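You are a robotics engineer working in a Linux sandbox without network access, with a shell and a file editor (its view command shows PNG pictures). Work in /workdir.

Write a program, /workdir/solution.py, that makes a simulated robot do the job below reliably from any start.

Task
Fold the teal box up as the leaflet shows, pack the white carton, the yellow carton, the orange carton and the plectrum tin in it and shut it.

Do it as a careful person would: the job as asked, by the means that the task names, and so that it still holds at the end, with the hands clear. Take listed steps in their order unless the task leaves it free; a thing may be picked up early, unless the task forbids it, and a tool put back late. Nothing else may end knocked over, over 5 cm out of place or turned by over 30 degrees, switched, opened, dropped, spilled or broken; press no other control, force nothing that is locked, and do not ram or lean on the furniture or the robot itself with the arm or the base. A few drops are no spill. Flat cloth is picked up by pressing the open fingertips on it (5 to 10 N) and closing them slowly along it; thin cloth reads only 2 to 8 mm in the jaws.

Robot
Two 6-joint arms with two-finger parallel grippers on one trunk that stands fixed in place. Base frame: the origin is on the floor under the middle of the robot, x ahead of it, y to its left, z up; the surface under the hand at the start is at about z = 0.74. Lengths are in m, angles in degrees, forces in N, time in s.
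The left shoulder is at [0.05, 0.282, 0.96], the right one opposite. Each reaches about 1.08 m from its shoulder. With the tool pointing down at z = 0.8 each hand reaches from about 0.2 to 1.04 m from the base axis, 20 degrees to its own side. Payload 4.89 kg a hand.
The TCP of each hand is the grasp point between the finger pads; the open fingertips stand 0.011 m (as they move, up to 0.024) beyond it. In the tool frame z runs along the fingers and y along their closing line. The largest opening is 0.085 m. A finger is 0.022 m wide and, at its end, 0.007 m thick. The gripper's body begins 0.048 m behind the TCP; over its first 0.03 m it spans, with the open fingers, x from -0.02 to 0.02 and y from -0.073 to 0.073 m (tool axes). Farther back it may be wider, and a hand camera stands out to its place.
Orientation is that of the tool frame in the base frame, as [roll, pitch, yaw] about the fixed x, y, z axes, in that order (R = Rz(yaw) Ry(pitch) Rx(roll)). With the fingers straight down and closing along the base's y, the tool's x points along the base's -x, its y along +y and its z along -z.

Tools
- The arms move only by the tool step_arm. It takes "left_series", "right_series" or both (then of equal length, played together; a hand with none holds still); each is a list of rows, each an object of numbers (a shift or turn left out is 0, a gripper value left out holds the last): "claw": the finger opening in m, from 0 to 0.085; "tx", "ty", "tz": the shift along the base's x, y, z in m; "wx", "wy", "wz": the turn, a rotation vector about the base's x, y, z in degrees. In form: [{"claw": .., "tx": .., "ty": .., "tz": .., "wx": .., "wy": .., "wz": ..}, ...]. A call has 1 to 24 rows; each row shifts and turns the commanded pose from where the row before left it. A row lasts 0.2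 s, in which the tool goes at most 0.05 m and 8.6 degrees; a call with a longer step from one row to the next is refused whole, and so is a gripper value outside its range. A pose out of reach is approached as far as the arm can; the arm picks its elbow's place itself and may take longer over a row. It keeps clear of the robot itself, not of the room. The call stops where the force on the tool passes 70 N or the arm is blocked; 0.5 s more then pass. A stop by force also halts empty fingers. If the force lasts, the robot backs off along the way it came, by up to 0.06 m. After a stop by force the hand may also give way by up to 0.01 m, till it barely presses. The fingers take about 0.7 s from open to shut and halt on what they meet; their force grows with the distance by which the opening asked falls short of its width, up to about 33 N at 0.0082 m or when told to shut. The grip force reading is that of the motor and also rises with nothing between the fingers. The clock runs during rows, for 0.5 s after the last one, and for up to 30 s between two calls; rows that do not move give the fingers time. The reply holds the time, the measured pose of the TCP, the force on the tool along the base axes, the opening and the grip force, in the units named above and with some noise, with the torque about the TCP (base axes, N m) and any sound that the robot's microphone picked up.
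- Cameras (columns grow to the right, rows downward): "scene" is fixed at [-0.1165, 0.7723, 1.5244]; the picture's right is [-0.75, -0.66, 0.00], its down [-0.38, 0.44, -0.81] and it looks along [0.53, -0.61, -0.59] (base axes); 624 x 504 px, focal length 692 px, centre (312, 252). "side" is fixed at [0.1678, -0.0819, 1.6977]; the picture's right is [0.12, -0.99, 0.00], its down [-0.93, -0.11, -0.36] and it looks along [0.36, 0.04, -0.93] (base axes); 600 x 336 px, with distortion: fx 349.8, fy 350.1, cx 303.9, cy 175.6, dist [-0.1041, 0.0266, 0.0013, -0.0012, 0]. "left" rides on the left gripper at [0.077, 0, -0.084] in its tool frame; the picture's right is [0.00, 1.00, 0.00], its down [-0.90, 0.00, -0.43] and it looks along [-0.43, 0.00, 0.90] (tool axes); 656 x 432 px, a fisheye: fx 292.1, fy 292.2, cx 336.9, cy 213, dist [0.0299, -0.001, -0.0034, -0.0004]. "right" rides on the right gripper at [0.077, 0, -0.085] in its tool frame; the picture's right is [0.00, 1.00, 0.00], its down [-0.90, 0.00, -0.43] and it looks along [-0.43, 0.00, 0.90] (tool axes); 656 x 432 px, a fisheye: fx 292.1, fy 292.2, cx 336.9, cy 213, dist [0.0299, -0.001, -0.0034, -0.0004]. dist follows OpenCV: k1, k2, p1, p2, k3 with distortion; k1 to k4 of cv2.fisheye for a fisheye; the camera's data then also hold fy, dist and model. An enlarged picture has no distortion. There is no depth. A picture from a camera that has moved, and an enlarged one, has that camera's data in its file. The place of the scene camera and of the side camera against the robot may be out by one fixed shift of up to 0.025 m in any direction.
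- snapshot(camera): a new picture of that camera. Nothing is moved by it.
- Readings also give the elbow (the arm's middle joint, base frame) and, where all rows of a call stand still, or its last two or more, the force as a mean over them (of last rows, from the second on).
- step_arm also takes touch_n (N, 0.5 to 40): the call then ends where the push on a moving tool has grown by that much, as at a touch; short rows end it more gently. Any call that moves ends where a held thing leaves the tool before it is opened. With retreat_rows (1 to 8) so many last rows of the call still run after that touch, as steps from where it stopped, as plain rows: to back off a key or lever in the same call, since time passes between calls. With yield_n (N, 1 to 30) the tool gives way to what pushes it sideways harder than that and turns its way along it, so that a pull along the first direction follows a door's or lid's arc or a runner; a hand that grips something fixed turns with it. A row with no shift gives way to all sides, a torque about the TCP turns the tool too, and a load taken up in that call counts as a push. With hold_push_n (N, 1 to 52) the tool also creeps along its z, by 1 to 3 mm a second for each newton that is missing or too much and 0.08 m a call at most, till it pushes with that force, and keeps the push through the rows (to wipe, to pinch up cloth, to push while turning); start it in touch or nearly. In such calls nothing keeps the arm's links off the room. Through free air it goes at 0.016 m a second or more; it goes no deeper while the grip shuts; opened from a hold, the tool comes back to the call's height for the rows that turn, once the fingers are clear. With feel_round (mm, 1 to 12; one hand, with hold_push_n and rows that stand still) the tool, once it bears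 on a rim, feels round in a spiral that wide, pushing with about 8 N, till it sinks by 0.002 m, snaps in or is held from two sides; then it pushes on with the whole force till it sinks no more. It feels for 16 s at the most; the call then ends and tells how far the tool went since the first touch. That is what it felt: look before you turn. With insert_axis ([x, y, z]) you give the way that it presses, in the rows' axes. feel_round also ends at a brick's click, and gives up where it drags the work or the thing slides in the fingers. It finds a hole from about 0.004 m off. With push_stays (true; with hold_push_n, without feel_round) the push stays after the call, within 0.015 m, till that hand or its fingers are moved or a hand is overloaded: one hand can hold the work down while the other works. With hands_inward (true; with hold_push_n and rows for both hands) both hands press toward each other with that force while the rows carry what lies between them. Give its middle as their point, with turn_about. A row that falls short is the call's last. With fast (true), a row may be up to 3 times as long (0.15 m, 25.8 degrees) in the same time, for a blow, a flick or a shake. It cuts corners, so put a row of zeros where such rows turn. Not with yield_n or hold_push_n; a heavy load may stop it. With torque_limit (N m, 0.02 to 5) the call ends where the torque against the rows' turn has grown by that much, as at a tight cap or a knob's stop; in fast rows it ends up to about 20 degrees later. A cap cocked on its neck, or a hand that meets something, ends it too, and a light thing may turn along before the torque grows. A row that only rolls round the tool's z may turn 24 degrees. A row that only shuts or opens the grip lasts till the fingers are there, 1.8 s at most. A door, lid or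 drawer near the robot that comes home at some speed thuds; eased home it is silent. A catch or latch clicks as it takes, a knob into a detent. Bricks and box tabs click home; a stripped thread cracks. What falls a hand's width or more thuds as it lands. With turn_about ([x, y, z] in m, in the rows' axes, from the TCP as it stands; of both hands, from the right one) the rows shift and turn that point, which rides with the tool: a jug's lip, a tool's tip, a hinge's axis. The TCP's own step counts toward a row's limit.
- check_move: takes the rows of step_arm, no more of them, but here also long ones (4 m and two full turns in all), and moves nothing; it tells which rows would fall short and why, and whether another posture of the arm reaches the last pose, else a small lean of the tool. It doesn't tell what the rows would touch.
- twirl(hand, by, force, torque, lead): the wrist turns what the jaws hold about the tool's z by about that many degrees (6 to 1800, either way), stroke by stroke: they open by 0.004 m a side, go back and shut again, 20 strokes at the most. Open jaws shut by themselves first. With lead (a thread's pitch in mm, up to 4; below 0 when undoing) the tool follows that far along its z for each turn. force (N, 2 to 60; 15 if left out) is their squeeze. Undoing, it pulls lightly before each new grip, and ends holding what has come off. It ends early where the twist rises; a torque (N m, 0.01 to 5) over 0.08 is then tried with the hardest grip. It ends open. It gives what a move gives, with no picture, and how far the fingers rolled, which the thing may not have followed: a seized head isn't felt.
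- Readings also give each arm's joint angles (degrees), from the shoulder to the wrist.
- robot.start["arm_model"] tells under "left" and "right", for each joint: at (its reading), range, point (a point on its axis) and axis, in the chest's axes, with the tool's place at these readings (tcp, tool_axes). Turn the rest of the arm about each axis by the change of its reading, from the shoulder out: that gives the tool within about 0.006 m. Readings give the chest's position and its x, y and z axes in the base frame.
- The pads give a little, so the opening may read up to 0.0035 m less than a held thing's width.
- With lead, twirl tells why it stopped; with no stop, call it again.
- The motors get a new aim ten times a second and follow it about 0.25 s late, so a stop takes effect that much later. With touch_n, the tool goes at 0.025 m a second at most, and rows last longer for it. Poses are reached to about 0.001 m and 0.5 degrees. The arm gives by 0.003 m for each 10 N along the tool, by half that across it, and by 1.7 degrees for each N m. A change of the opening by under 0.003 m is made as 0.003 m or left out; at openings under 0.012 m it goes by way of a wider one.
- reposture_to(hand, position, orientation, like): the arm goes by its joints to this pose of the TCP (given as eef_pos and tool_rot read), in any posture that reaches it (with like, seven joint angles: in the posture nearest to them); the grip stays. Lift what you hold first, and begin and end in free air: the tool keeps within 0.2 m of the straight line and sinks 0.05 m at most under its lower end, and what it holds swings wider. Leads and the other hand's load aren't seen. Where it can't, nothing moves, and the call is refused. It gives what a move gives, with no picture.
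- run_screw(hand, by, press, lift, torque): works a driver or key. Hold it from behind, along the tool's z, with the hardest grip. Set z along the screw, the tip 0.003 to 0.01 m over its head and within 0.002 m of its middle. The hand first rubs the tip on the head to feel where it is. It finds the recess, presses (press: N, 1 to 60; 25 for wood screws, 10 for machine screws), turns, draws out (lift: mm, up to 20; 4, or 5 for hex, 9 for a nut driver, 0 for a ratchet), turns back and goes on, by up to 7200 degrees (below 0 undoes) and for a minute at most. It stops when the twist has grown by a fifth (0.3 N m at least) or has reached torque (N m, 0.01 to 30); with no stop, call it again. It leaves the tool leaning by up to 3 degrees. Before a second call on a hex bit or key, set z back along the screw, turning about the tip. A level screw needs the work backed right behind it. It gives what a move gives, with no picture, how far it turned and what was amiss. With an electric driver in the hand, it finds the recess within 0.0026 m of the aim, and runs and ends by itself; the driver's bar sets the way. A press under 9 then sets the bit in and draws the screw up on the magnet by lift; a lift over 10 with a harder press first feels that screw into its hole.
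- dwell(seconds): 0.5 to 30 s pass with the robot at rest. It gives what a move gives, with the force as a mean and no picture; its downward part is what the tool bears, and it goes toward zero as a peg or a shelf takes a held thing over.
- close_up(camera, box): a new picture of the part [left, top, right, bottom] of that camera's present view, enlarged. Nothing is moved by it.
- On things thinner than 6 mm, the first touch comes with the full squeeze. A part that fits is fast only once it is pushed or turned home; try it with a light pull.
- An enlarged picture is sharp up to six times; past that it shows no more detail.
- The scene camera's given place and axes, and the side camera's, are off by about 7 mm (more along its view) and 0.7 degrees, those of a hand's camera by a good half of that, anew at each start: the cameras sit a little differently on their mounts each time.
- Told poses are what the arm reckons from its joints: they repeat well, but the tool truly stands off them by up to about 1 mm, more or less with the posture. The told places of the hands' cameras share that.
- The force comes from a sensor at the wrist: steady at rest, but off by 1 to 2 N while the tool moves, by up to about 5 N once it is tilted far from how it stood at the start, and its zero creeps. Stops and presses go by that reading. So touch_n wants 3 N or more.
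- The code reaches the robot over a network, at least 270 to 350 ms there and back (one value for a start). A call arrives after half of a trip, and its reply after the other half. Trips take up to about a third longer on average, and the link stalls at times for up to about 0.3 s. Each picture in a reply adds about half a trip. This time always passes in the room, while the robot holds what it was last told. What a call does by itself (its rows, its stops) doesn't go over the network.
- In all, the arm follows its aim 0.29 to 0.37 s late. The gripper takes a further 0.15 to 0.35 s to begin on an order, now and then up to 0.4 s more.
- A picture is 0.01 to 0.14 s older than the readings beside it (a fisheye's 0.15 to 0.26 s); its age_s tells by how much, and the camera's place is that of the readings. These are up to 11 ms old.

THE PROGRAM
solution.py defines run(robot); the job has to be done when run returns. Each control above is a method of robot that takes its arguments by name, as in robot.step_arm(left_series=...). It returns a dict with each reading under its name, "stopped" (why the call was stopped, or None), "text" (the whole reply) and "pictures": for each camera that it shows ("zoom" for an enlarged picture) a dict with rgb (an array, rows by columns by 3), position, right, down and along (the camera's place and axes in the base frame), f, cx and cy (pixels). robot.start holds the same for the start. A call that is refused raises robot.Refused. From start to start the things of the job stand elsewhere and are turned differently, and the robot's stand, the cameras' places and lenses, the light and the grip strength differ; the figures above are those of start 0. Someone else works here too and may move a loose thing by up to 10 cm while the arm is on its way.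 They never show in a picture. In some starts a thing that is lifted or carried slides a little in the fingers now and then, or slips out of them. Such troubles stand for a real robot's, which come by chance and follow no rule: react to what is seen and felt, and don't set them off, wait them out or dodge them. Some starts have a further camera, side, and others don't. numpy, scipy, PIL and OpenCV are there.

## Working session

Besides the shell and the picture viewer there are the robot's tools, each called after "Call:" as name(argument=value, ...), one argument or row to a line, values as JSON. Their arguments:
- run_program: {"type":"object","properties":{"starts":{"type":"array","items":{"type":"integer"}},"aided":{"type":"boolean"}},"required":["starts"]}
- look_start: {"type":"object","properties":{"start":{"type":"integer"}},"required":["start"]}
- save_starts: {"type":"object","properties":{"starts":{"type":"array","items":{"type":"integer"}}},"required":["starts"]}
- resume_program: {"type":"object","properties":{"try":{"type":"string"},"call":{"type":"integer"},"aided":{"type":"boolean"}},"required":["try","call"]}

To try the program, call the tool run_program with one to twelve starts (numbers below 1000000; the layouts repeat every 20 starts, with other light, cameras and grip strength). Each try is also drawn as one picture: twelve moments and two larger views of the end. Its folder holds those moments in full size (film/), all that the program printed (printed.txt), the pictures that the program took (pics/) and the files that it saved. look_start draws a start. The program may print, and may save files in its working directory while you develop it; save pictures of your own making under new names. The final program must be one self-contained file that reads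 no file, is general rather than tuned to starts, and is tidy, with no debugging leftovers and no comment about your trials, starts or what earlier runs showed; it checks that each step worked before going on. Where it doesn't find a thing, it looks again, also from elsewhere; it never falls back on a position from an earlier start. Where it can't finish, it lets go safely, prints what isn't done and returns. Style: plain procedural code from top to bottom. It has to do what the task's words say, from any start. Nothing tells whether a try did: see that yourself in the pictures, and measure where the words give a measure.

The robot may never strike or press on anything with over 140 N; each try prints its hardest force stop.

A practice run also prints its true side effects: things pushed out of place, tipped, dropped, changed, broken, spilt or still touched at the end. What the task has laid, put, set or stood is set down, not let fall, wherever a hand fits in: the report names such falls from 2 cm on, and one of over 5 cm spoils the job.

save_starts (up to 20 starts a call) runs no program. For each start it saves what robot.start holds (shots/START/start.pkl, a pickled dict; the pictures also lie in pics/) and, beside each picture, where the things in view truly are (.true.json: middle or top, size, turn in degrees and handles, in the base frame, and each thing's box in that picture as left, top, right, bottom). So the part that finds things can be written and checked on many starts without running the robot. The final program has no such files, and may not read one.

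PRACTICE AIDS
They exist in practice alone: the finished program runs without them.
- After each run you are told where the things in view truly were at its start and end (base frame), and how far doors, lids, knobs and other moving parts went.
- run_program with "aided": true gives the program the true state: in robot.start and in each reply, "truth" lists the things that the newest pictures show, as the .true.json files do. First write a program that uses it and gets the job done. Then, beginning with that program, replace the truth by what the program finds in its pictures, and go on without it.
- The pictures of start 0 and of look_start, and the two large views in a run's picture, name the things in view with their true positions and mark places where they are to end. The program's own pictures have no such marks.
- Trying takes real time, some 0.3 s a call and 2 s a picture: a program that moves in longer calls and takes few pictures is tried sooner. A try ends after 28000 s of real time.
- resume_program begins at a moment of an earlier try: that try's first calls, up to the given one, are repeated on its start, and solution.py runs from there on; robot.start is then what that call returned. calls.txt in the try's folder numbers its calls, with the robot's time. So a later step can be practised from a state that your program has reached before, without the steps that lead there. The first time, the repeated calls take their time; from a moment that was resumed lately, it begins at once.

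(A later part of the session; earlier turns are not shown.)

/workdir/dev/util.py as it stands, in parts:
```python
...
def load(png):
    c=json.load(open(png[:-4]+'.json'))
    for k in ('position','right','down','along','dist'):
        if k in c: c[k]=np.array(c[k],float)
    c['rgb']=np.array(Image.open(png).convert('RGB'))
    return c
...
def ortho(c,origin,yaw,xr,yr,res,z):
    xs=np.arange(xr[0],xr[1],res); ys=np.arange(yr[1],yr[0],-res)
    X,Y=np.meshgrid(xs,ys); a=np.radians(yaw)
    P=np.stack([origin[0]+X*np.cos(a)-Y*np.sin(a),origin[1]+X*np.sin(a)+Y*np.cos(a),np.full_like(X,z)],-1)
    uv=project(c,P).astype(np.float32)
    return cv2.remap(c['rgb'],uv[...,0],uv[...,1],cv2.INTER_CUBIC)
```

```bash
cd /workdir; cat dev/fold.py; cat dev/dbg.py; cat dev/e1.py; cat dev/mk.sh
```

```text
def panel_frame(hand, hinge, out, camera, lean, opening):
    att = attitude(camera, lean, out)
    finger = 1 if att.apply([0, 1, 0]) @ heading(out) > 0 else -1
    return lambda u, z: tip(np.array([*hinge, 0.0]) + u * heading(out) + z * UP, att, opening, finger)


def pushed(hand, out):
    return force(hand) @ heading(out + S["yaw"])


def prise(hand, hinge, out, camera, length, angle, bite=7):
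    """Catches the free edge of a flat panel with one pad and swings it up; it stays ajar."""
    at = panel_frame(hand, hinge, out, camera, 10, 36)
    for attempt in range(3):
        go(hand, rise(hand, 75), at(length + 7, 75), at(length + 7, 5))
        go(hand, at(length + 7, -3), step=2, touch_n=4)
        z0 = S["aim"][hand][0][2] - at(length + 7, 0)[0][2] - 0.7
        r = length - bite
        go(hand, at(length + 2, z0), at(r, z0), step=4)
        for _ in range(3):
            missing = 14 + attempt - pushed(hand, out)
            if missing < 2:
                break
            r -= missing / 2.5
            go(hand, at(r, z0))
        note(f"z0 {z0:.1f} r {r:.1f}")
        arc = [at(r * cosd(a), z0 + (r + 1.5) * sind(a)) for a in np.linspace(0, angle, 10)[1:]]
        go(hand, *arc, step=8)
        peek("prised")
        if pushed(hand, out) > 2.5:
            return at, at(length + 7, (r + 1.5) * sind(angle))
    raise Trouble("prise")


def bend(hand, at, away, length, angle, seconds):
    """Gets under a panel that stands ajar and bends it over to that angle."""
    path = [away, at(length + 7, 4), at(length - 1, 4), at(0.82 * length, 0.3 * length), at(0.6 * length, 0.5 * length), at(0.3 * length, 0.58 * length)]
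    r = 0.72 * length
    path += [at(r * cosd(a) + 1.5 * sind(a), 1.5 + r * sind(a) - 1.5 * cosd(a)) for a in np.linspace(90, angle, 5)]
    go(hand, *path, step=10, still=5 * seconds)
    peek("bent")
    go(hand, at(-0.3 * length, 0.8 * length), at(0.3 * length, 0.9 * length), at(0.8 * length, length + 10), at(0.8 * length, 75), step=20)
    peek("let go")


def fold_side(hand):
    s = side_of(hand)
    at, away = prise(hand, (s * 91.5, 0), 90 - 90 * s, -90, 45, 45)
    bend(hand, at, away, 45, 149, 4)


def fold_ear(hand, end, deep=22):
    """Sweeps an ear round (end -1: front, +1: back)."""
    s = side_of(hand)
    out = 90 - 90 * s
    lean = 0
    att = attitude(-90, lean, out)
    def at(u, v, h=11):
        p = np.array([s * (91.5 + u * cosd(lean) + h * sind(lean)), end * (56 + v), 1.5 + h * cosd(lean) - u * sind(lean)])
        return tip(p, att, 60, s)
    go(hand, rise(hand, 75), at(30, 36, 75), at(30, 36))
    path = [at(12, 36), at(0, 36), at(-12, 33), at(-22, 22), at(-26, 8), at(-27, -8), at(-26, -24), at(-deep, -36)]
    go(hand, *path, step=9, still=3)
    peek("ear round")
    go(hand, at(-30, -20), at(-32, 0), at(-28, 24), at(-28, 24, 75), step=20)
    peek("ear let go")


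def start_roll(hand):
    s = side_of(hand)
    at, away = prise(hand, (15 * s, -107.5), -90, 90 - 90 * s, 47.5, 55)
    bend(hand, at, away, 47.5, 100, 0)


def ray(a):
    return np.array([0, -cosd(a), sind(a)])


def raise_front(hand):
    s = side_of(hand)

    def pinch(wall, slope, opening, r=22):
        return tip(np.array([15 * s, -59, 1.5]) + 45.2 * ray(wall) + r * ray(slope), attitude(90 - 90 * s, 90 - slope, -90), opening)

    go(hand, rise(hand, 75), pinch(0, 70, 70, 75), pinch(0, 70, 70))
    go(hand, pinch(0, 70, 0), still=2)
    go(hand, *[pinch(a, 70 + 0.42 * a, 0) for a in np.linspace(0, 78, 7)[1:]], step=6)
    go(hand, pinch(62, 96, 0), pinch(45, 85, 0), pinch(45, 85, 70), pinch(45, 85, 70, 70), step=15)
    peek("back")


def nudge(p, normal, att):
    """Waypoint at which the rounded edge of the closed fingertips touches a surface at p."""
    across = att.apply([1, 0, 0])
    return tip(p + 5 * normal + 6 * across * np.clip(6 * across @ normal, -1, 1) + att.apply([0, 0, 5]), att)


def on_roll(x, wall, roll, r, off=0):
    normal = ray(wall + roll - 90)
    return np.array([x, -59, 1.5]) + 45.2 * ray(wall) + 6.7 * ray(wall + roll / 2) + r * ray(wall + roll) + (1.5 + off) * normal, normal


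def roll_front(hand):
    s = side_of(hand)

    def at(wall, roll, lean=0, r=28, off=0):
        return nudge(*on_roll(32 * s, wall, roll, r, off), attitude(-90, lean, -90, 12 * s))

    first = at(40, 40, 12, 22, off=12)
    go(hand, (first[0] + [0, 0, 45],) + first[1:], first)
    go(hand, at(45, 48, 12, 22), at(60, 55, 8, 22), at(75, 58, 4, 24), at(90, 60, 0, 26), step=9)
    peek("up")
    go(hand, at(90, 75), at(90, 90), at(90, 105), at(90, 118), step=5)
    peek("pinned")
    clamp = other(hand)

    def jaws(roll, lean, r=36, off=0, gap=1):
        att = attitude(90 + 90 * s, lean, -90, -15 * s)
        p = on_roll(-32 * s, 90, roll, r, off)[0]
        return tip(p, att, (p[1] + 60.5 + gap) / cosd(lean), np.sign(att.apply([0, 1, 0])[1]))

    go(clamp, rise(clamp, 75))
    first = jaws(112, 18, gap=12)
    go(clamp, (first[0] + [0, 0, 50],) + first[1:], (first[0] + [0, 0, 6],) + first[1:])
    go(clamp, jaws(115, 18, gap=3), jaws(125, 14), step=4, still=2)
    peek("straddled")
    go(hand, shifted(hand, [10, 0, 25]), shifted(hand, [10, -60 * s, 60]))
    for pts in ([jaws(138, 8), jaws(150, 3)], [jaws(160, 0)], [jaws(170, 0)], [jaws(180, 0)]):
        go(clamp, *pts, step=3, still=2)
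        peek("x")
        note(f"grip {S['reply'][clamp + '_gripper_force']}")
    p, R, o = S["aim"][clamp]
    go(clamp, (p, R, 0), still=4)
    peek("shut")
    go(clamp, (p, R, 30), still=4)
    peek("open")


def fold_wing(hand):
    s = side_of(hand)
    at, away = prise(hand, (s * 87, 173), 90 - 90 * s, -90, 38, 45)
    bend(hand, at, away, 38, 168, 2)


def fold_flap(hand):
    s = side_of(hand)
    at, away = prise(hand, (35 * s, 212), 90, 90 - 90 * s, 36.5, 45)
    bend(hand, at, away, 36.5, 126, 0)


def carry(hand, origin, yaw):
    """Takes the tray by its front wall and slides it to that place."""
    att = attitude(90 - 90 * side_of(hand))
    grip = [0, -55.6, 20]
    go(hand, rise(hand, 75), tip([0, -55.6, 75], att, 40), tip(grip, att, 40))
    go(hand, tip(grip, att, 0), still=1)
    start, turn = S["origin"], S["yaw"]
    path = []
    for k in np.linspace(0, 1, 5)[1:]:
        S["origin"], S["yaw"] = start + k * (origin - start), turn + k * (yaw - turn)
        path.append(tip(grip, att, 0))
    go(hand, *path, step=15, turn=4)
    go(hand, tip(grip, att, 40), still=1)
    go(hand, rise(hand, 75))


def raise_back(hand):
    s = side_of(hand)
    def at(wall, opening, depth=14, lid=0):
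        along, normal = heading(90) * cosd(wall + lid) + UP * sind(wall + lid), heading(-90) * sind(wall + lid) + UP * cosd(wall + lid)
        hinge = np.array([86 * s, 59, 1.5]) + 45 * (heading(90) * cosd(wall) + UP * sind(wall))
        return tip(hinge + 58 * along + depth * normal, attitude(-90, wall + lid - 30, -90), opening)
    go(hand, rise(hand, 75), at(0, 36, 75), at(0, 36))
    go(hand, at(0, 0), still=1)
    peek("pinched")
    go(hand, *[at(a, 0) for a in np.linspace(0, 88, 12)[1:]], step=12, still=10)
    peek("up")
    go(hand, *[at(a, 0) for a in np.linspace(88, 52, 6)[1:]], step=12)
    go(hand, at(52, 36), still=1)
    go(hand, at(52, 36, 75))
    peek("let go")


def hold_front(hand, push=25):
    s = side_of(hand)
    att = attitude(-90, 20, -90, 24 * s)
    axis = -UP - [0.15, 0, 0]
    go(hand, rise(hand, 75))
    go(hand, tip([58 * s, -59, 80], att), tip([58 * s, -59, 60], att), *paced(5, [tip([58 * s, -59, 52], att)]))
    go(hand, S["aim"][hand], still=4, hold_push_n=push, push_stays=True, insert_axis=axis.tolist())
    S["aim"][hand] = shifted(hand, 0.45 * push * axis)
    S["holding"].add(hand)
    mark()


def shut_lid(hand):
    s = side_of(hand)
    x = 30 * s

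    def rear(p, lean, opening):
        att = attitude(90 - 90 * s, lean, -90, 0)
        return tip(p, att, opening, np.sign(att.apply([0, 1, 0])[1]))

    def behind(wall, off=0):
        return rear([x, 60.5 + 153 * cosd(wall) + off, 153 * sind(wall) - 14], 0, 80)

    def on_lid(angle, r):
        return np.array([x, 60, 46.5]) + r * ray(90 - angle) + 1.5 * ray(180 - angle)

    def tucking(angle, flap, a=23, r=72):
        p = on_lid(angle, r)
        q = on_lid(angle, 108) - 1.5 * ray(180 - angle) + a * ray(90 - angle - flap) + 1.5 * ray(180 - angle - flap)
        d = p - q
        return rear(p, np.degrees(np.arctan2(d[2], d[1])), np.linalg.norm(d))

    first = behind(36, 12)
    go(hand, rise(hand, 160), (first[0] + [0, 0, 85],) + first[1:], first)
    go(hand, *[behind(a) for a in (40, 50, 60, 70, 80)], step=12)
    peek("up")
    go(hand, *[rear(on_lid(a, r), 0, 80) for a, r in ((10, 88), (25, 82), (40, 76), (55, 72))], step=10)
    peek("half")
    go(hand, tucking(56, 60), still=2, step=5)
    peek("near")
    go(hand, tucking(57, 75), tucking(59, 90), tucking(62, 102), step=2, still=2)
    peek("bent")
    go(hand, tucking(68, 102), tucking(74, 101), step=3)
    peek("in")
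    go(hand, rear(on_lid(75, 72), 10, 50), rear(on_lid(76, 72), 3, 62), rear(on_lid(77, 72), 0, 75), step=2, still=1)
    peek("open")
    go(hand, rear(on_lid(85, 74), 0, 75), rear(on_lid(93, 76), 0, 75), step=4, still=3)
    peek("down")
    go(other(hand), rise(other(hand), 100), shifted(other(hand), [-40, 60 * s, 70]))
    go(hand, rise(hand, 110), step=10, still=5)
    peek("let go")


import json, re
np.set_printoptions(precision=1, suppress=True, linewidth=200)
LOG = open("log.txt", "w")
def note(s):
    LOG.write(s + "\n"); LOG.flush()
def local(p):
    return Rot.from_euler("z", -S["yaw"], degrees=True).apply(p - S["origin"])
def log_call(paths, options):
    r = S["reply"]; s = f"t={r['t']}"
    for h in paths:
        p, R = measured(h); o = 1000 * r[h + "_opening"]
        s += f" {h[0]} tip {local(p + R.apply([0, 0, reach(min(o,85))]))} err {local(p) - local(S['aim'][h][0])} F {local(force(h) + S['origin'])} o {o:.1f}"
    for h in S["holding"] - set(paths): s += f" | hold {local(force(h) + S['origin'])}"
    if r["stopped"]: s += " STOP " + r["stopped"][:110]
    extra = [l for l in r["text"].split("\n") if not re.match(r"(left|right)_(eef|tool|ft|opening|gripper|joint|elbow|mean|still)|(left|right) joints allow|chest|t:|stopped", l)]
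    note(s + " " + " ".join(extra)[:400])
    mark()
def peek(tag, cam=None, P=None, half=None):
    cam = cam or S.get("peekcam", "scene")
    if cam == "none": return
    cams = S.setdefault("cams", {k: v for k, v in S["robot"].start["pictures"].items() if k in ("scene", "side")})
    if cam not in cams: cams[cam] = S["robot"].snapshot(camera=cam)["pictures"][cam]
    c = cams[cam]
    d = world(S.get("peekat", [0, 0, 30]) if P is None else P) / 1000 - c["position"]; z = d @ c["along"]
    u = c["cx"] + c["f"] * (d @ c["right"]) / z; v = c["cy"] + c["f"] * (d @ c["down"]) / z
    s = (half or S.get("peekhalf", 0.17)) * c["f"] / z; H, W = c["rgb"].shape[:2]
    r = S["robot"].close_up(camera=cam, box=[int(max(0, u - s)), int(max(0, v - s * H / W)), int(min(W, u + s)), int(min(H, v + s * H / W))])
    T = {t["name"]: t for t in r.get("truth", [])}
    b = T.get("teal box")
    ab = lambda n: "".join(w[0].upper() for w in n.split()[2:]) if n != "teal box lid" else "LID"
    note(f"  <{tag}> {(b['centre'], b['yaw'], b['tilt']) if b else None} " + " ".join(f"{ab(n)}={t['now']}" for n, t in T.items() if abs(t.get('now', 0)) > 0.3))
    return T
def mark():
    with open("aims.txt", "a") as f:
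        f.write(json.dumps([S["reply"]["t"], S["origin"].tolist(), S["yaw"], {h: [S["aim"][h][0].tolist(), S["aim"][h][1].as_quat().tolist(), S["aim"][h][2]] for h in HANDS}, sorted(S["holding"])]) + "\n")
def begin(robot, origin=(0, 0, 0), yaw=0):
    S["robot"] = robot; S["reply"] = robot.start
    if "left_eef_pos" not in robot.start: S["reply"] = robot.dwell(seconds=0.5)
    S["origin"] = np.array(origin, float); S["yaw"] = yaw
    S["aim"] = {h: measured(h) + (round(1000 * S["reply"][h + "_opening"]),) for h in HANDS}
    if RESUME:
        S["aim"] = {h: (np.array(a[0]), Rot.from_quat(a[1]), a[2]) for h, a in RESUME[3].items()}
        S["holding"] = set(RESUME[4]); S["origin"] = np.array(RESUME[1]); S["yaw"] = RESUME[2]
def true_pose(tag="pose"):
    T = peek(tag)
    b = T["teal box"]
    yaws = []
    for n, t in T.items():
        if "axis" in t and any(k in n for k in ("front wall", "back wall")):
            yaws.append(np.degrees(np.arctan2(t["axis"][1], t["axis"][0])))
    yaw = b["yaw"]
    d = [(y - yaw + 90) % 180 - 90 for y in yaws]
    S["yaw"] = yaw + (np.clip(np.mean(d), -0.5, 0.5) if d else 0) / 2
    S["origin"] = np.array([1000 * b["centre"][0], 1000 * b["centre"][1], 740.0])
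    mark()
    return T
def run(robot):
    begin(robot, [545, 79.3, 740], -90.3)
    move({"left": [tip([-20, 10, 120], attitude(180, 15, 180))], "right": [tip([150, 30, 120], attitude(-90, 9, 0), 36)]})
    go("left", tip([0, 0, 15], attitude(180, 15, 180)), *paced(5, [tip([0, 0, 4], attitude(180, 15, 180))]))
    go("left", S["aim"]["left"], shifted("left", [32, 0, 0]), step=8, hold_push_n=10, insert_axis=[0, 0, -1])
    S["aim"]["left"] = shifted("left", [0, 0, -3]); S["holding"].add("left")
    true_pose()
    hold("left", -35, 0, 0)
    fold_side("right")
    go("left", rise("left", 75), tip([-150, 0, 80], attitude(-90, 9, 180), 36))
    hold("right", 35, 0, 180)
    true_pose()
    fold_side("left")
    fold_ear("left", -1)
    go("right", rise("right", 75), tip([130, -80, 80], attitude(-90, 0, 0), 60))
    hold("left", -35, 0)
    true_pose()
    fold_ear("right", -1)
    hold("left", -42, -88, -90, -90, 22)
    start_roll("right")
    hold("left", -48, 20, -90)
    true_pose()
    raise_front("right")
    roll_front("right")
# mk.sh exp [run-number call]
cd /workdir; cat dev/core.py dev/fold.py dev/dbg.py dev/${1:-e1}.py > solution.py
python3 - "$2" "$3" >> solution.py <<'P'
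import sys,glob,json
r,c=sys.argv[1:3]
if not r: print("RESUME = None")
else:
    d=glob.glob(f'/workdir/runs/{int(r):03d}_*')[0]
    t=[float(l.split()[1]) for l in open(d+'/calls.txt') if l.split()[0]==c][0]
    a=[json.loads(l) for l in open(d+'/aims.txt')]
    print("RESUME =",[x for x in a if x[0]<=t+0.06][-1]); print(d,t,file=sys.stderr)
P
python3 -m pyflakes solution.py 2>/dev/null; python3 -c "import ast;ast.parse(open('solution.py').read())"
```

```bash
cd /workdir; cat dev/util.py; cat dev/dry.py; cat dev/e3.py; cat dev/mont.py dev/last.sh dev/lay.py
```

```text
import numpy as np, json, cv2, glob, pickle
from PIL import Image
def load(png):
    c=json.load(open(png[:-4]+'.json'))
    for k in ('position','right','down','along','dist'):
        if k in c: c[k]=np.array(c[k],float)
    c['rgb']=np.array(Image.open(png).convert('RGB'))
    return c
def project(c,P):
    P=np.asarray(P,float); d=P-c['position']
    x=d@c['right']; y=d@c['down']; z=d@c['along']
    fy=c.get('fy',c['f'])
    m=c.get('model')
    if m=='fisheye':
        r=np.hypot(x,y)+1e-12; th=np.arctan2(r,z); k=c['dist']
        td=th*(1+k[0]*th**2+k[1]*th**4+k[2]*th**6+k[3]*th**8)
        u=x/r*td; v=y/r*td
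    else:
        u=x/z; v=y/z
        if m=='radial':
            k1,k2,p1,p2,k3=c['dist']; r2=u*u+v*v; g=1+k1*r2+k2*r2**2+k3*r2**3
            u,v=u*g+2*p1*u*v+p2*(r2+2*u*u), v*g+p1*(r2+2*v*v)+2*p2*u*v
    return np.stack([c['cx']+c['f']*u,c['cy']+fy*v],-1)
def ortho(c,origin,yaw,xr,yr,res,z):
    xs=np.arange(xr[0],xr[1],res); ys=np.arange(yr[1],yr[0],-res)
    X,Y=np.meshgrid(xs,ys); a=np.radians(yaw)
    P=np.stack([origin[0]+X*np.cos(a)-Y*np.sin(a),origin[1]+X*np.sin(a)+Y*np.cos(a),np.full_like(X,z)],-1)
    uv=project(c,P).astype(np.float32)
    return cv2.remap(c['rgb'],uv[...,0],uv[...,1],cv2.INTER_CUBIC)
"""Dry run of solution.py with a kinematic stand-in: reports hand-hand clearance per call."""
import sys, runpy, os, numpy as np
from scipy.spatial.transform import Rotation as Rot
from scipy.spatial import cKDTree
def boxpts(x, y, z, d=5):
    g = [np.linspace(a, b, max(2, int((b - a) / d) + 1)) for a, b in (x, y, z)]
    P = np.stack(np.meshgrid(*g, indexing='ij'), -1)
    m = np.ones(P.shape[:3], bool); m[1:-1, 1:-1, 1:-1] = False
    return P[m]
def model(o):
    r = np.sqrt(57.15**2 - (o / 2 - 5.2)**2) - 32.9; dz = r - 24; parts = {}
    for s in (-1, 1):
        P = [boxpts((-11, 11), (o/2, o/2 + 6.5), (-13 + dz, 24 + dz)), boxpts((-7, 7), (o/2, o/2 + 13), (-20 + dz, 18 + dz))]
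        parts[f'finger{s}'] = np.vstack(P) * [1, s, 1]
        k = 30 + o / 2; L = 61 + 12 * o / 85
        P = [boxpts((-14 - 4 * t, 14 + 4 * t), (0 if t > .3 else o / 2, k + (L - k) * t), (z - 2, z + 2)) for t in np.linspace(0, 1, 9) for z in [(-18 + dz) * (1 - t) + (-58 + dz / 2) * t]]
        P.append(boxpts((-18, 18), (0, L), (-70, -58)))
        parts[f'link{s}'] = np.vstack(P) * [1, s, 1]
    a = np.radians(np.arange(0, 360, 8))
    parts['body'] = np.vstack([np.c_[R * np.cos(a), R * np.sin(a), a * 0 + z] for z in np.arange(-300, -75, 6) for R in [38 if z > -165 else 46]])
    parts['camera'] = np.vstack([boxpts((58, 98), (-20, 20), (-114, -76)), boxpts((35, 70), (-10, 10), (-135, -105))])
    parts['smallbox'] = boxpts((-56, -30), (-22, 22), (-120, -78))
    return np.vstack(list(parts.values())), sum([[k] * len(v) for k, v in parts.items()], [])
cache = {}
import pickle
ARM = pickle.load(open('/workdir/shots/14/start.pkl', 'rb'))['arm_model']
IDX = [0, 1, 3, 4, 5, 6]
def fk(h, q):
    m = ARM[h]; R = np.eye(3); t = np.zeros(3); P = []; A = []
    for j, i in enumerate(IDX):
        a = np.array(m['axis'][i]); a /= np.linalg.norm(a); p = np.array(m['point'][i])
        P.append(R @ p + t); A.append(R @ a)
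        Q = Rot.from_rotvec(a * np.radians(q[j] - m['at'][i])).as_matrix()
        t = t + R @ (p - Q @ p); R = R @ Q
    up = np.array([0, 0, 0.96])
    return R @ np.array(m['tcp']) + t + up, R @ np.array(m['tool_axes']).T, np.array(P) + up, np.array(A)
def ik(h, q, p, R, n=25):
    q = np.array(q, float)
    for _ in range(n):
        x, M, P, A = fk(h, q)
        e = np.r_[p - x, 0.3 * Rot.from_matrix(R @ M.T).as_rotvec()]
        if np.abs(e).max() < 3e-4: break
        J = np.vstack([np.cross(A, x - P).T, 0.3 * A.T])
        d = np.degrees(J.T @ np.linalg.solve(J @ J.T + 1e-4 * np.eye(6), e))
        q += d * min(1, 20 / np.abs(d).max()); q[2] = max(q[2], 2)
    return q, np.abs(e).max(), P
def capsules(h, P, x):
    pts = []
    for a, b, r in ((P[2], P[3], .045), (P[3], P[4], .046), (P[4], P[5], .046)):
        pts += [np.r_[a + (b - a) * t, r] for t in np.linspace(0, 1, 12)]
    ax = (P[5] - x) / np.linalg.norm(P[5] - x)
    pts += [np.r_[x + ax * t, .045] for t in np.linspace(.17, .27, 6)]
    return np.array(pts)
class Refused(Exception): pass
class Fake:
    Refused = Refused
    def __init__(s):
        s.p = {'left': np.array([500., 250, 1066]), 'right': np.array([520., -200, 1070])}
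        s.R = {h: Rot.from_euler('xyz', [180, 0, 180], degrees=True) for h in s.p}; s.o = {h: 85. for h in s.p}; s.q = {h: np.array(ARM[h]['at'])[IDX] for h in s.p}; s.t = 0; s.n = 0
        s.start = s.reply(); s.start['pictures'] = {}
    def reply(s, stopped=None):
        r = {'t': round(s.t, 1), 'stopped': stopped, 'text': ''}
        for h in s.p:
            r.update({h + '_eef_pos': s.p[h] / 1000, h + '_tool_rot': s.R[h].as_euler('xyz', degrees=True), h + '_opening': max(s.o[h], 0) / 1000, h + '_ft_force': [0, 0, 0], h + '_gripper_force': 0})
        return r
    def pts(s, h):
        k = int(round(s.o[h] / 5) * 5)
        if k not in cache: cache[k] = model(k)
        return s.R[h].apply(cache[k][0]) + s.p[h], cache[k][1]
    def dwell(s, seconds): s.t += seconds; return s.reply()
    def step_arm(s, left_series=None, right_series=None, **k):
        rows = {h: r for h, r in (('left', left_series), ('right', right_series)) if r}; best = (999,); stop = None; warn = {}
        n = len(next(iter(rows.values()))); assert 1 <= n <= 24
        for i in range(n):
            for h, r in rows.items():
                r = r[i]; d = np.array([r.get(a, 0) for a in ('tx', 'ty', 'tz')]); w = np.array([r.get(a, 0) for a in ('wx', 'wy', 'wz')])
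                assert np.linalg.norm(d) <= 0.05001 * (3 if k.get('fast') else 1), r
                s.p[h] = s.p[h] + 1000 * d; s.R[h] = Rot.from_rotvec(w, degrees=True) * s.R[h]; s.o[h] = 1000 * r.get('claw', s.o[h] / 1000)
                if k.get('touch_n') and s.pts(h)[0][:, 2].min() < 740: stop = 'touch'
            s.t += 0.2; caps = {}
            for h in s.p:
                s.q[h], e, P = ik(h, s.q[h], s.p[h] / 1000, s.R[h].as_matrix())
                rng = np.array(ARM[h]['range'])[IDX]; margin = np.minimum(s.q[h] - rng[:, 0], rng[:, 1] - s.q[h])
                if h in rows and (e > 1e-3 or margin.min() < 10): warn[h] = f'{h} REACH err {e * 1000:.0f} q {s.q[h].round()}'
                caps[h] = capsules(h, P, s.p[h] / 1000)
            a, b = caps.values()
            gap = 1000 * (np.linalg.norm(a[:, None, :3] - b[None, :, :3], axis=2) - a[:, None, 3] - b[None, :, 3]).min()
            if gap < min(25, warn.get('gap', 99)): warn['gap'] = round(gap)
            (A, na), (B, nb) = s.pts('left'), s.pts('right')
            d, j = cKDTree(A).query(B, distance_upper_bound=40); m = d.argmin()
            if d[m] < best[0]: best = (round(d[m]), f'row {i + 1}/{n}', 'L ' + na[j[m]], 'R ' + nb[m])
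            if stop: break
        if k.get('push_stays'):
            for h in rows: s.p[h] = s.p[h] + 0.45 * k['hold_push_n'] * np.array(k['insert_axis'])
        s.t += 1; s.n += 1
        if best[0] < LIM or warn:
            f = sys._getframe(); st = []
            while f: 
                if f.f_code.co_filename.endswith('solution.py') and f.f_code.co_name not in ('move', 'go'): st.append(f'{f.f_code.co_name}:{f.f_lineno}')
                f = f.f_back
            print(s.n, best if best[0] < LIM else '', warn or '', ' < '.join(st))
        return s.reply(stop)
LIM = float(sys.argv[1]) if len(sys.argv) > 1 else 15
os.chdir('/tmp')
g = runpy.run_path('/workdir/solution.py'); G = g['run'].__globals__
G['peek'] = lambda *a, **k: {}; G['true_pose'] = lambda *a, **k: {}; G['pushed'] = lambda *a: 14
for k in ('relocate',):
    if k in G: G[k] = lambda *a, **k: None
f = Fake()
if G.get('RESUME'):
    for h, a in G['RESUME'][3].items(): f.p[h] = np.array(a[0]); f.R[h] = Rot.from_quat(a[1]); f.o[h] = a[2]
    for h in f.p: f.q[h] = ik(h, f.q[h], f.p[h] / 1000, f.R[h].as_matrix(), 200)[0]
    f.start = f.reply()
g['run'](f); print('calls', f.n, 'time', round(f.t))
def run(robot):
    begin(robot, [0, 0, 740], 0)
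    T = {t["name"]: t for t in robot.start["truth"]}
    shots = []
    def snap(tag, hands=HANDS):
        for h in hands:
            r = robot.snapshot(camera=h)
            T.update({t["name"]: t for t in r["truth"]})
            shots.append((tag, h, r["pictures"][h], [S["reply"][h + "_eef_pos"], S["reply"][h + "_tool_rot"]]))
    move({h: [tip([470, -190 * side_of(h), 345], attitude(180, 12, 0), 85)] for h in HANDS}, still=1); snap("A")
    move({h: [tip([650, -190 * side_of(h), 345], attitude(180, 8, 0), 85)] for h in HANDS}, still=1); snap("B")
    b = T["teal box"]
    c = np.array([1000 * b["centre"][0], 1000 * b["centre"][1], 0]) + 45 * heading(b["yaw"] + 90)
    move({h: [tip(c + [-20, -110 * side_of(h), 215], attitude(-90 * side_of(h), 0, 0), 85)] for h in HANDS}, still=1); snap("C")
    move({h: [tip(c + [-60, -150 * side_of(h), 190], attitude(180, 15, -90 * side_of(h)), 85)] for h in HANDS}, still=1); snap("D")
    for names in (("white carton", "orange carton"), ("yellow carton", "plectrum tin")):
        for z in (130, 50):
            move({h: [tip([1000 * T[n]["centre"][0], 1000 * T[n]["centre"][1], z], attitude(180 + ((T[n]["yaw"] + 90) % 180 - 90 if "carton" in n else 0)), 70)] for h, n in zip(HANDS, names)}, still=1)
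            snap(names[0][0] + str(z))
        move({h: [rise(h, 130)] for h in HANDS})
    import pickle
    pickle.dump((shots, T), open("survey.pkl", "wb"))
import sys,glob,os
from PIL import Image, ImageDraw
fs=[]
cols=int(sys.argv[1]); w=int(sys.argv[2])
for a in sys.argv[3:]: fs+=sorted(glob.glob(a))
ims=[Image.open(f).convert('RGB') for f in fs]
ims=[im.resize((w,int(im.size[1]*w/im.size[0])),Image.LANCZOS) for im in ims]
rows=[ims[i:i+cols] for i in range(0,len(ims),cols)]
m=Image.new('RGB',(cols*w,sum(max(i.size[1] for i in r) for r in rows)))
d=ImageDraw.Draw(m); y=0; k=0
for r in rows:
    for j,im in enumerate(r):
        m.paste(im,(j*w,y)); d.text((j*w+3,y+3),os.path.basename(fs[k])[:-4],fill=(255,255,0)); k+=1
    y+=max(i.size[1] for i in r)
m.save('/tmp/m.png')
cd /workdir; d=$(ls -d runs/* | tail -1); date; cut -c1-${3:-260} $d/log.txt; python3 dev/mont.py ${1:-5} ${2:-320} "$d/pics/*zoom.png"
import sys; sys.path.insert(0,'dev')
from util import *
ims=[]
cam=sys.argv[1]
for s in map(int,sys.argv[2:]):
    c=load(f'shots/{s}/pics/000_{cam}.png')
    o=ortho(c,[0,0],-90,(-0.6,0.6),(0.15,1.05),0.003,0.74).copy()
    for x in np.arange(0.2,1.05,0.1):
        r=int((1.05-x)/0.003); cv2.line(o,(0,r),(12,r),(255,0,0),1); cv2.putText(o,f'{x:.1f}',(14,r+4),0,0.35,(255,255,0),1)
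        for u in range(50,400,50): cv2.circle(o,(u,r),1,(255,0,0),-1)
    cv2.putText(o,str(s),(360,20),0,0.7,(255,255,255),2)
    ims.append(o)
while len(ims)%4: ims.append(ims[0]*0)
Image.fromarray(np.vstack([np.hstack(ims[i:i+4]) for i in range(0,len(ims),4)])).save('/tmp/m.png')
```

```bash
cd /workdir; ls runs/037_start20 runs/037_start20/pics | head -60; python3 - <<'P'
import pickle,numpy as np
from PIL import Image
ims=[]
for s in (20,25):
    shots,T=pickle.load(open(f'runs/037_start{s}/survey.pkl','rb'))
    for tag,h,p,pose in shots[:8]:
        ims.append(Image.fromarray(p['rgb']).resize((437,288)))
m=Image.new('RGB',(437*4,288*4))
for i,im in enumerate(ims): m.paste(im,(437*(i%4),288*(i//4)))
m.save('/tmp/m.png')
print({k:v for k,v in p.items() if k!='rgb'})
for k,v in T.items():
    if 'hinge' not in v and 'axis' not in v: print(v)
P
```

```text
runs/037_start20:
aims.txt
calls.txt
film
film.png
log.txt
pics
printed.txt
solution.py
survey.pkl

runs/037_start20/pics:
000_left.json
000_left.png
000_right.json
000_right.png
000_scene.json
000_scene.png
000_side.json
000_side.png
002_left.json
002_left.png
003_right.json
003_right.png
006_left.json
006_left.png
007_right.json
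007_right.png
009_left.json
009_left.png
011_right.json
011_right.png
013_left.json
013_left.png
014_right.json
014_right.png
017_left.json
017_left.png
018_right.json
018_right.png
021_left.json
021_left.png
022_right.json
022_right.png
026_left.json
026_left.png
027_right.json
027_right.png
029_left.json
029_left.png
030_right.json
030_right.png
{'position': array([ 0.3096, -0.1373,  1.0212]), 'right': array([-0.0024,  0.9657,  0.2595]), 'down': array([ 0.9017, -0.1101,  0.418 ]), 'along': array([ 0.4323,  0.235 , -0.8706]), 'f': 292.1, 'cx': 336.9, 'cy': 213.0, 'fy': 292.2, 'dist': array([ 0.0299, -0.001 , -0.0034, -0.0004]), 'model': 'fisheye', 'age_s': 0.193}
{'name': 'teal box', 'centre': [0.49, 0.043, 0.741], 'size': [0.183, 0.118, 0.003], 'yaw': 97.0, 'tilt': 0, 'foot_top_z': [0.74, 0.743]}
{'name': 'white carton', 'centre': [0.367, 0.375, 0.75], 'size': [0.082, 0.032, 0.02], 'yaw': -44.0, 'tilt': 0, 'foot_top_z': [0.74, 0.76]}
{'name': 'teal box inside', 'top': [0.488, 0.042, 0.743], 'size': [0.156, 0.081], 'yaw': 97.0}
{'name': 'yellow carton', 'centre': [0.475, 0.318, 0.75], 'size': [0.082, 0.032, 0.02], 'yaw': -32.0, 'tilt': 0, 'foot_top_z': [0.74, 0.76]}
{'name': 'orange carton', 'centre': [0.476, -0.152, 0.75], 'size': [0.082, 0.032, 0.02], 'yaw': -92.0, 'tilt': 0, 'foot_top_z': [0.74, 0.76]}
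{'name': 'plectrum tin', 'centre': [0.379, -0.2, 0.748], 'size': [0.048, 0.048, 0.016], 'yaw': -135.0, 'tilt': 0, 'foot_top_z': [0.74, 0.756]}
{'name': 'box folding leaflet', 'centre': [0.847, 0.067, 0.873], 'size': [0.42, 0.193, 0.265], 'yaw': -94.0, 'tilt': 0, 'foot_top_z': [0.74, 1.005]}
```

View /tmp/m.png

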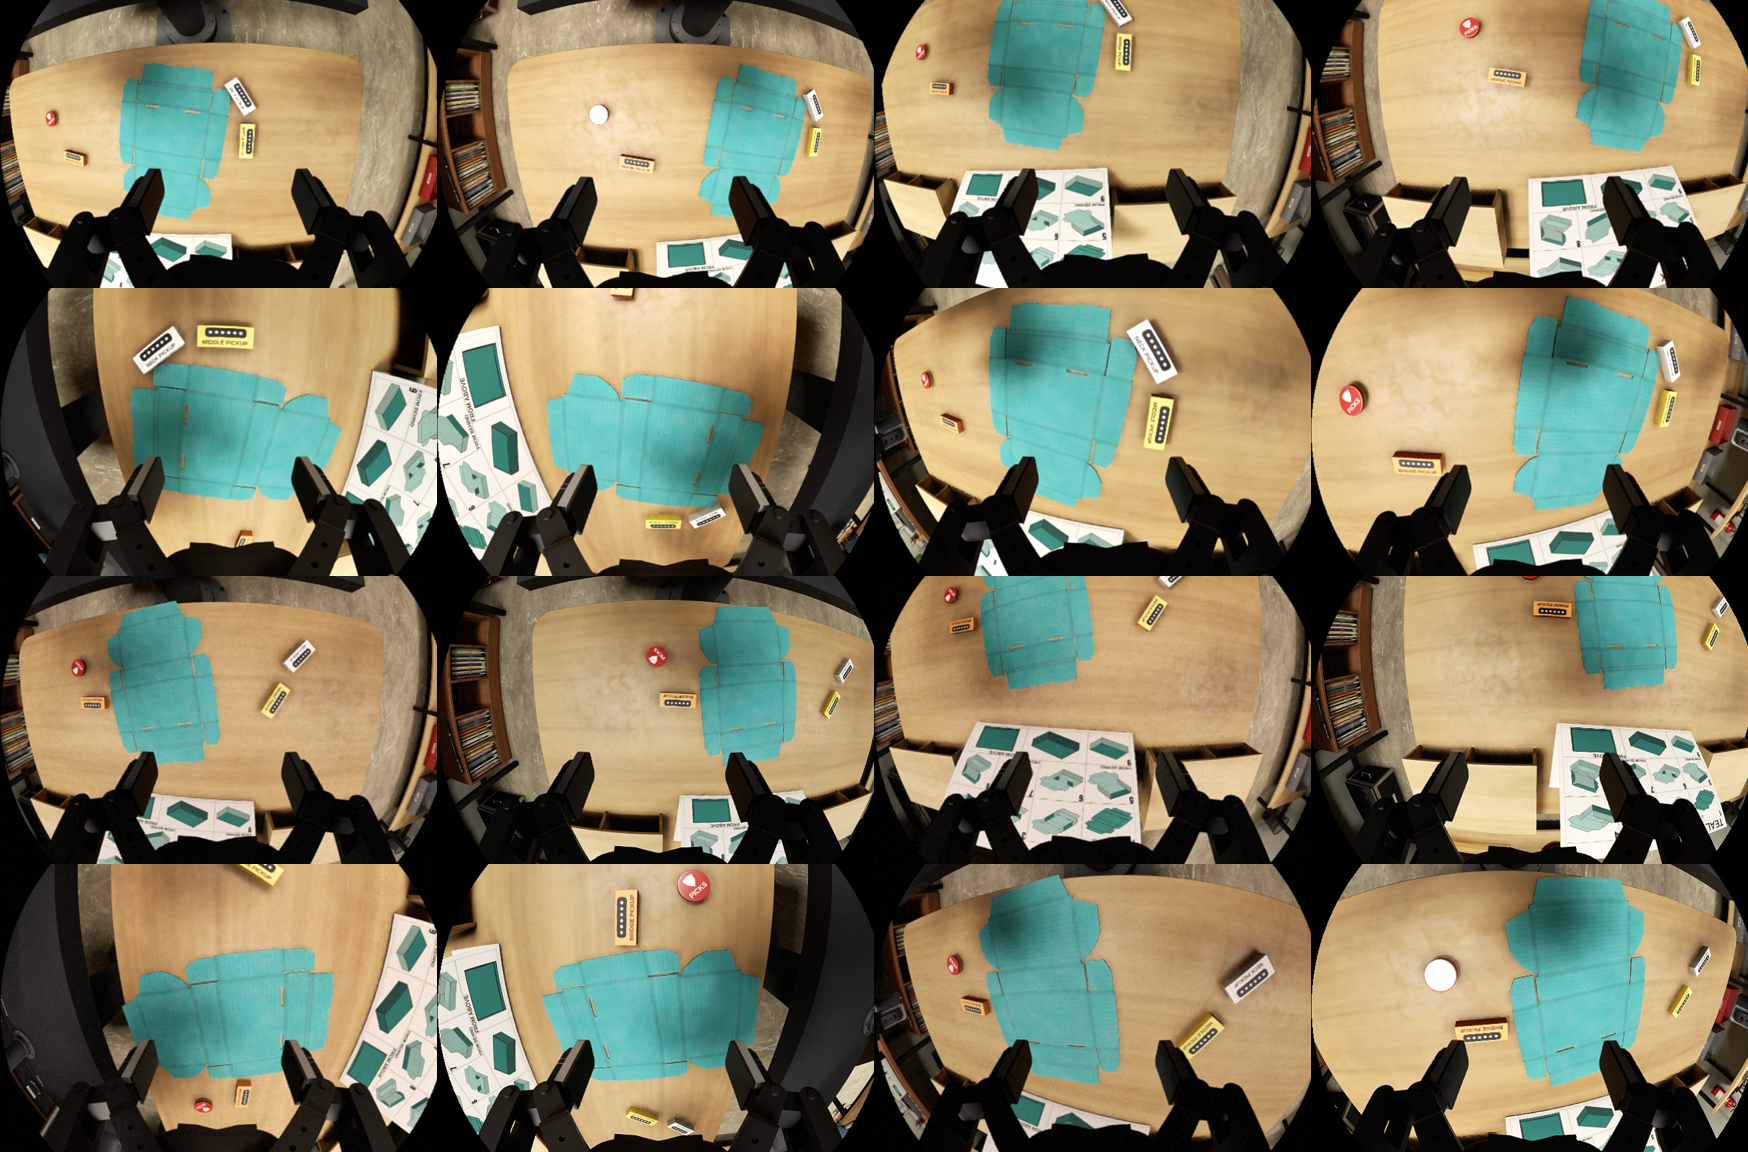

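```bash
cd /workdir; python3 - <<'P'
import pickle,numpy as np,sys,glob
sys.path.insert(0,'dev')
from util import *
from PIL import Image
rows=[]
for d in sorted(glob.glob('runs/037_*')):
    shots,T=pickle.load(open(d+'/survey.pkl','rb'))
    row=[]
    for n,hand,tags in (("white carton","left",("A","w130","w50")),("yellow carton","left",("A","y130","y50")),("orange carton","right",("A","w130","w50")),("plectrum tin","right",("A","y130","y50"))):
        for tag in tags:
            p=[s[2] for s in shots if s[0]==tag and s[1]==hand][0]
            t=T[n]
            row.append(ortho(p,t['centre'],t['yaw'],(-.064,.064),(-.044,.044),0.001,t['foot_top_z'][1]))
    rows.append(np.hstack(row))
Image.fromarray(np.vstack(rows)).save('/tmp/m.png')
P
```

```text
(no output)
```

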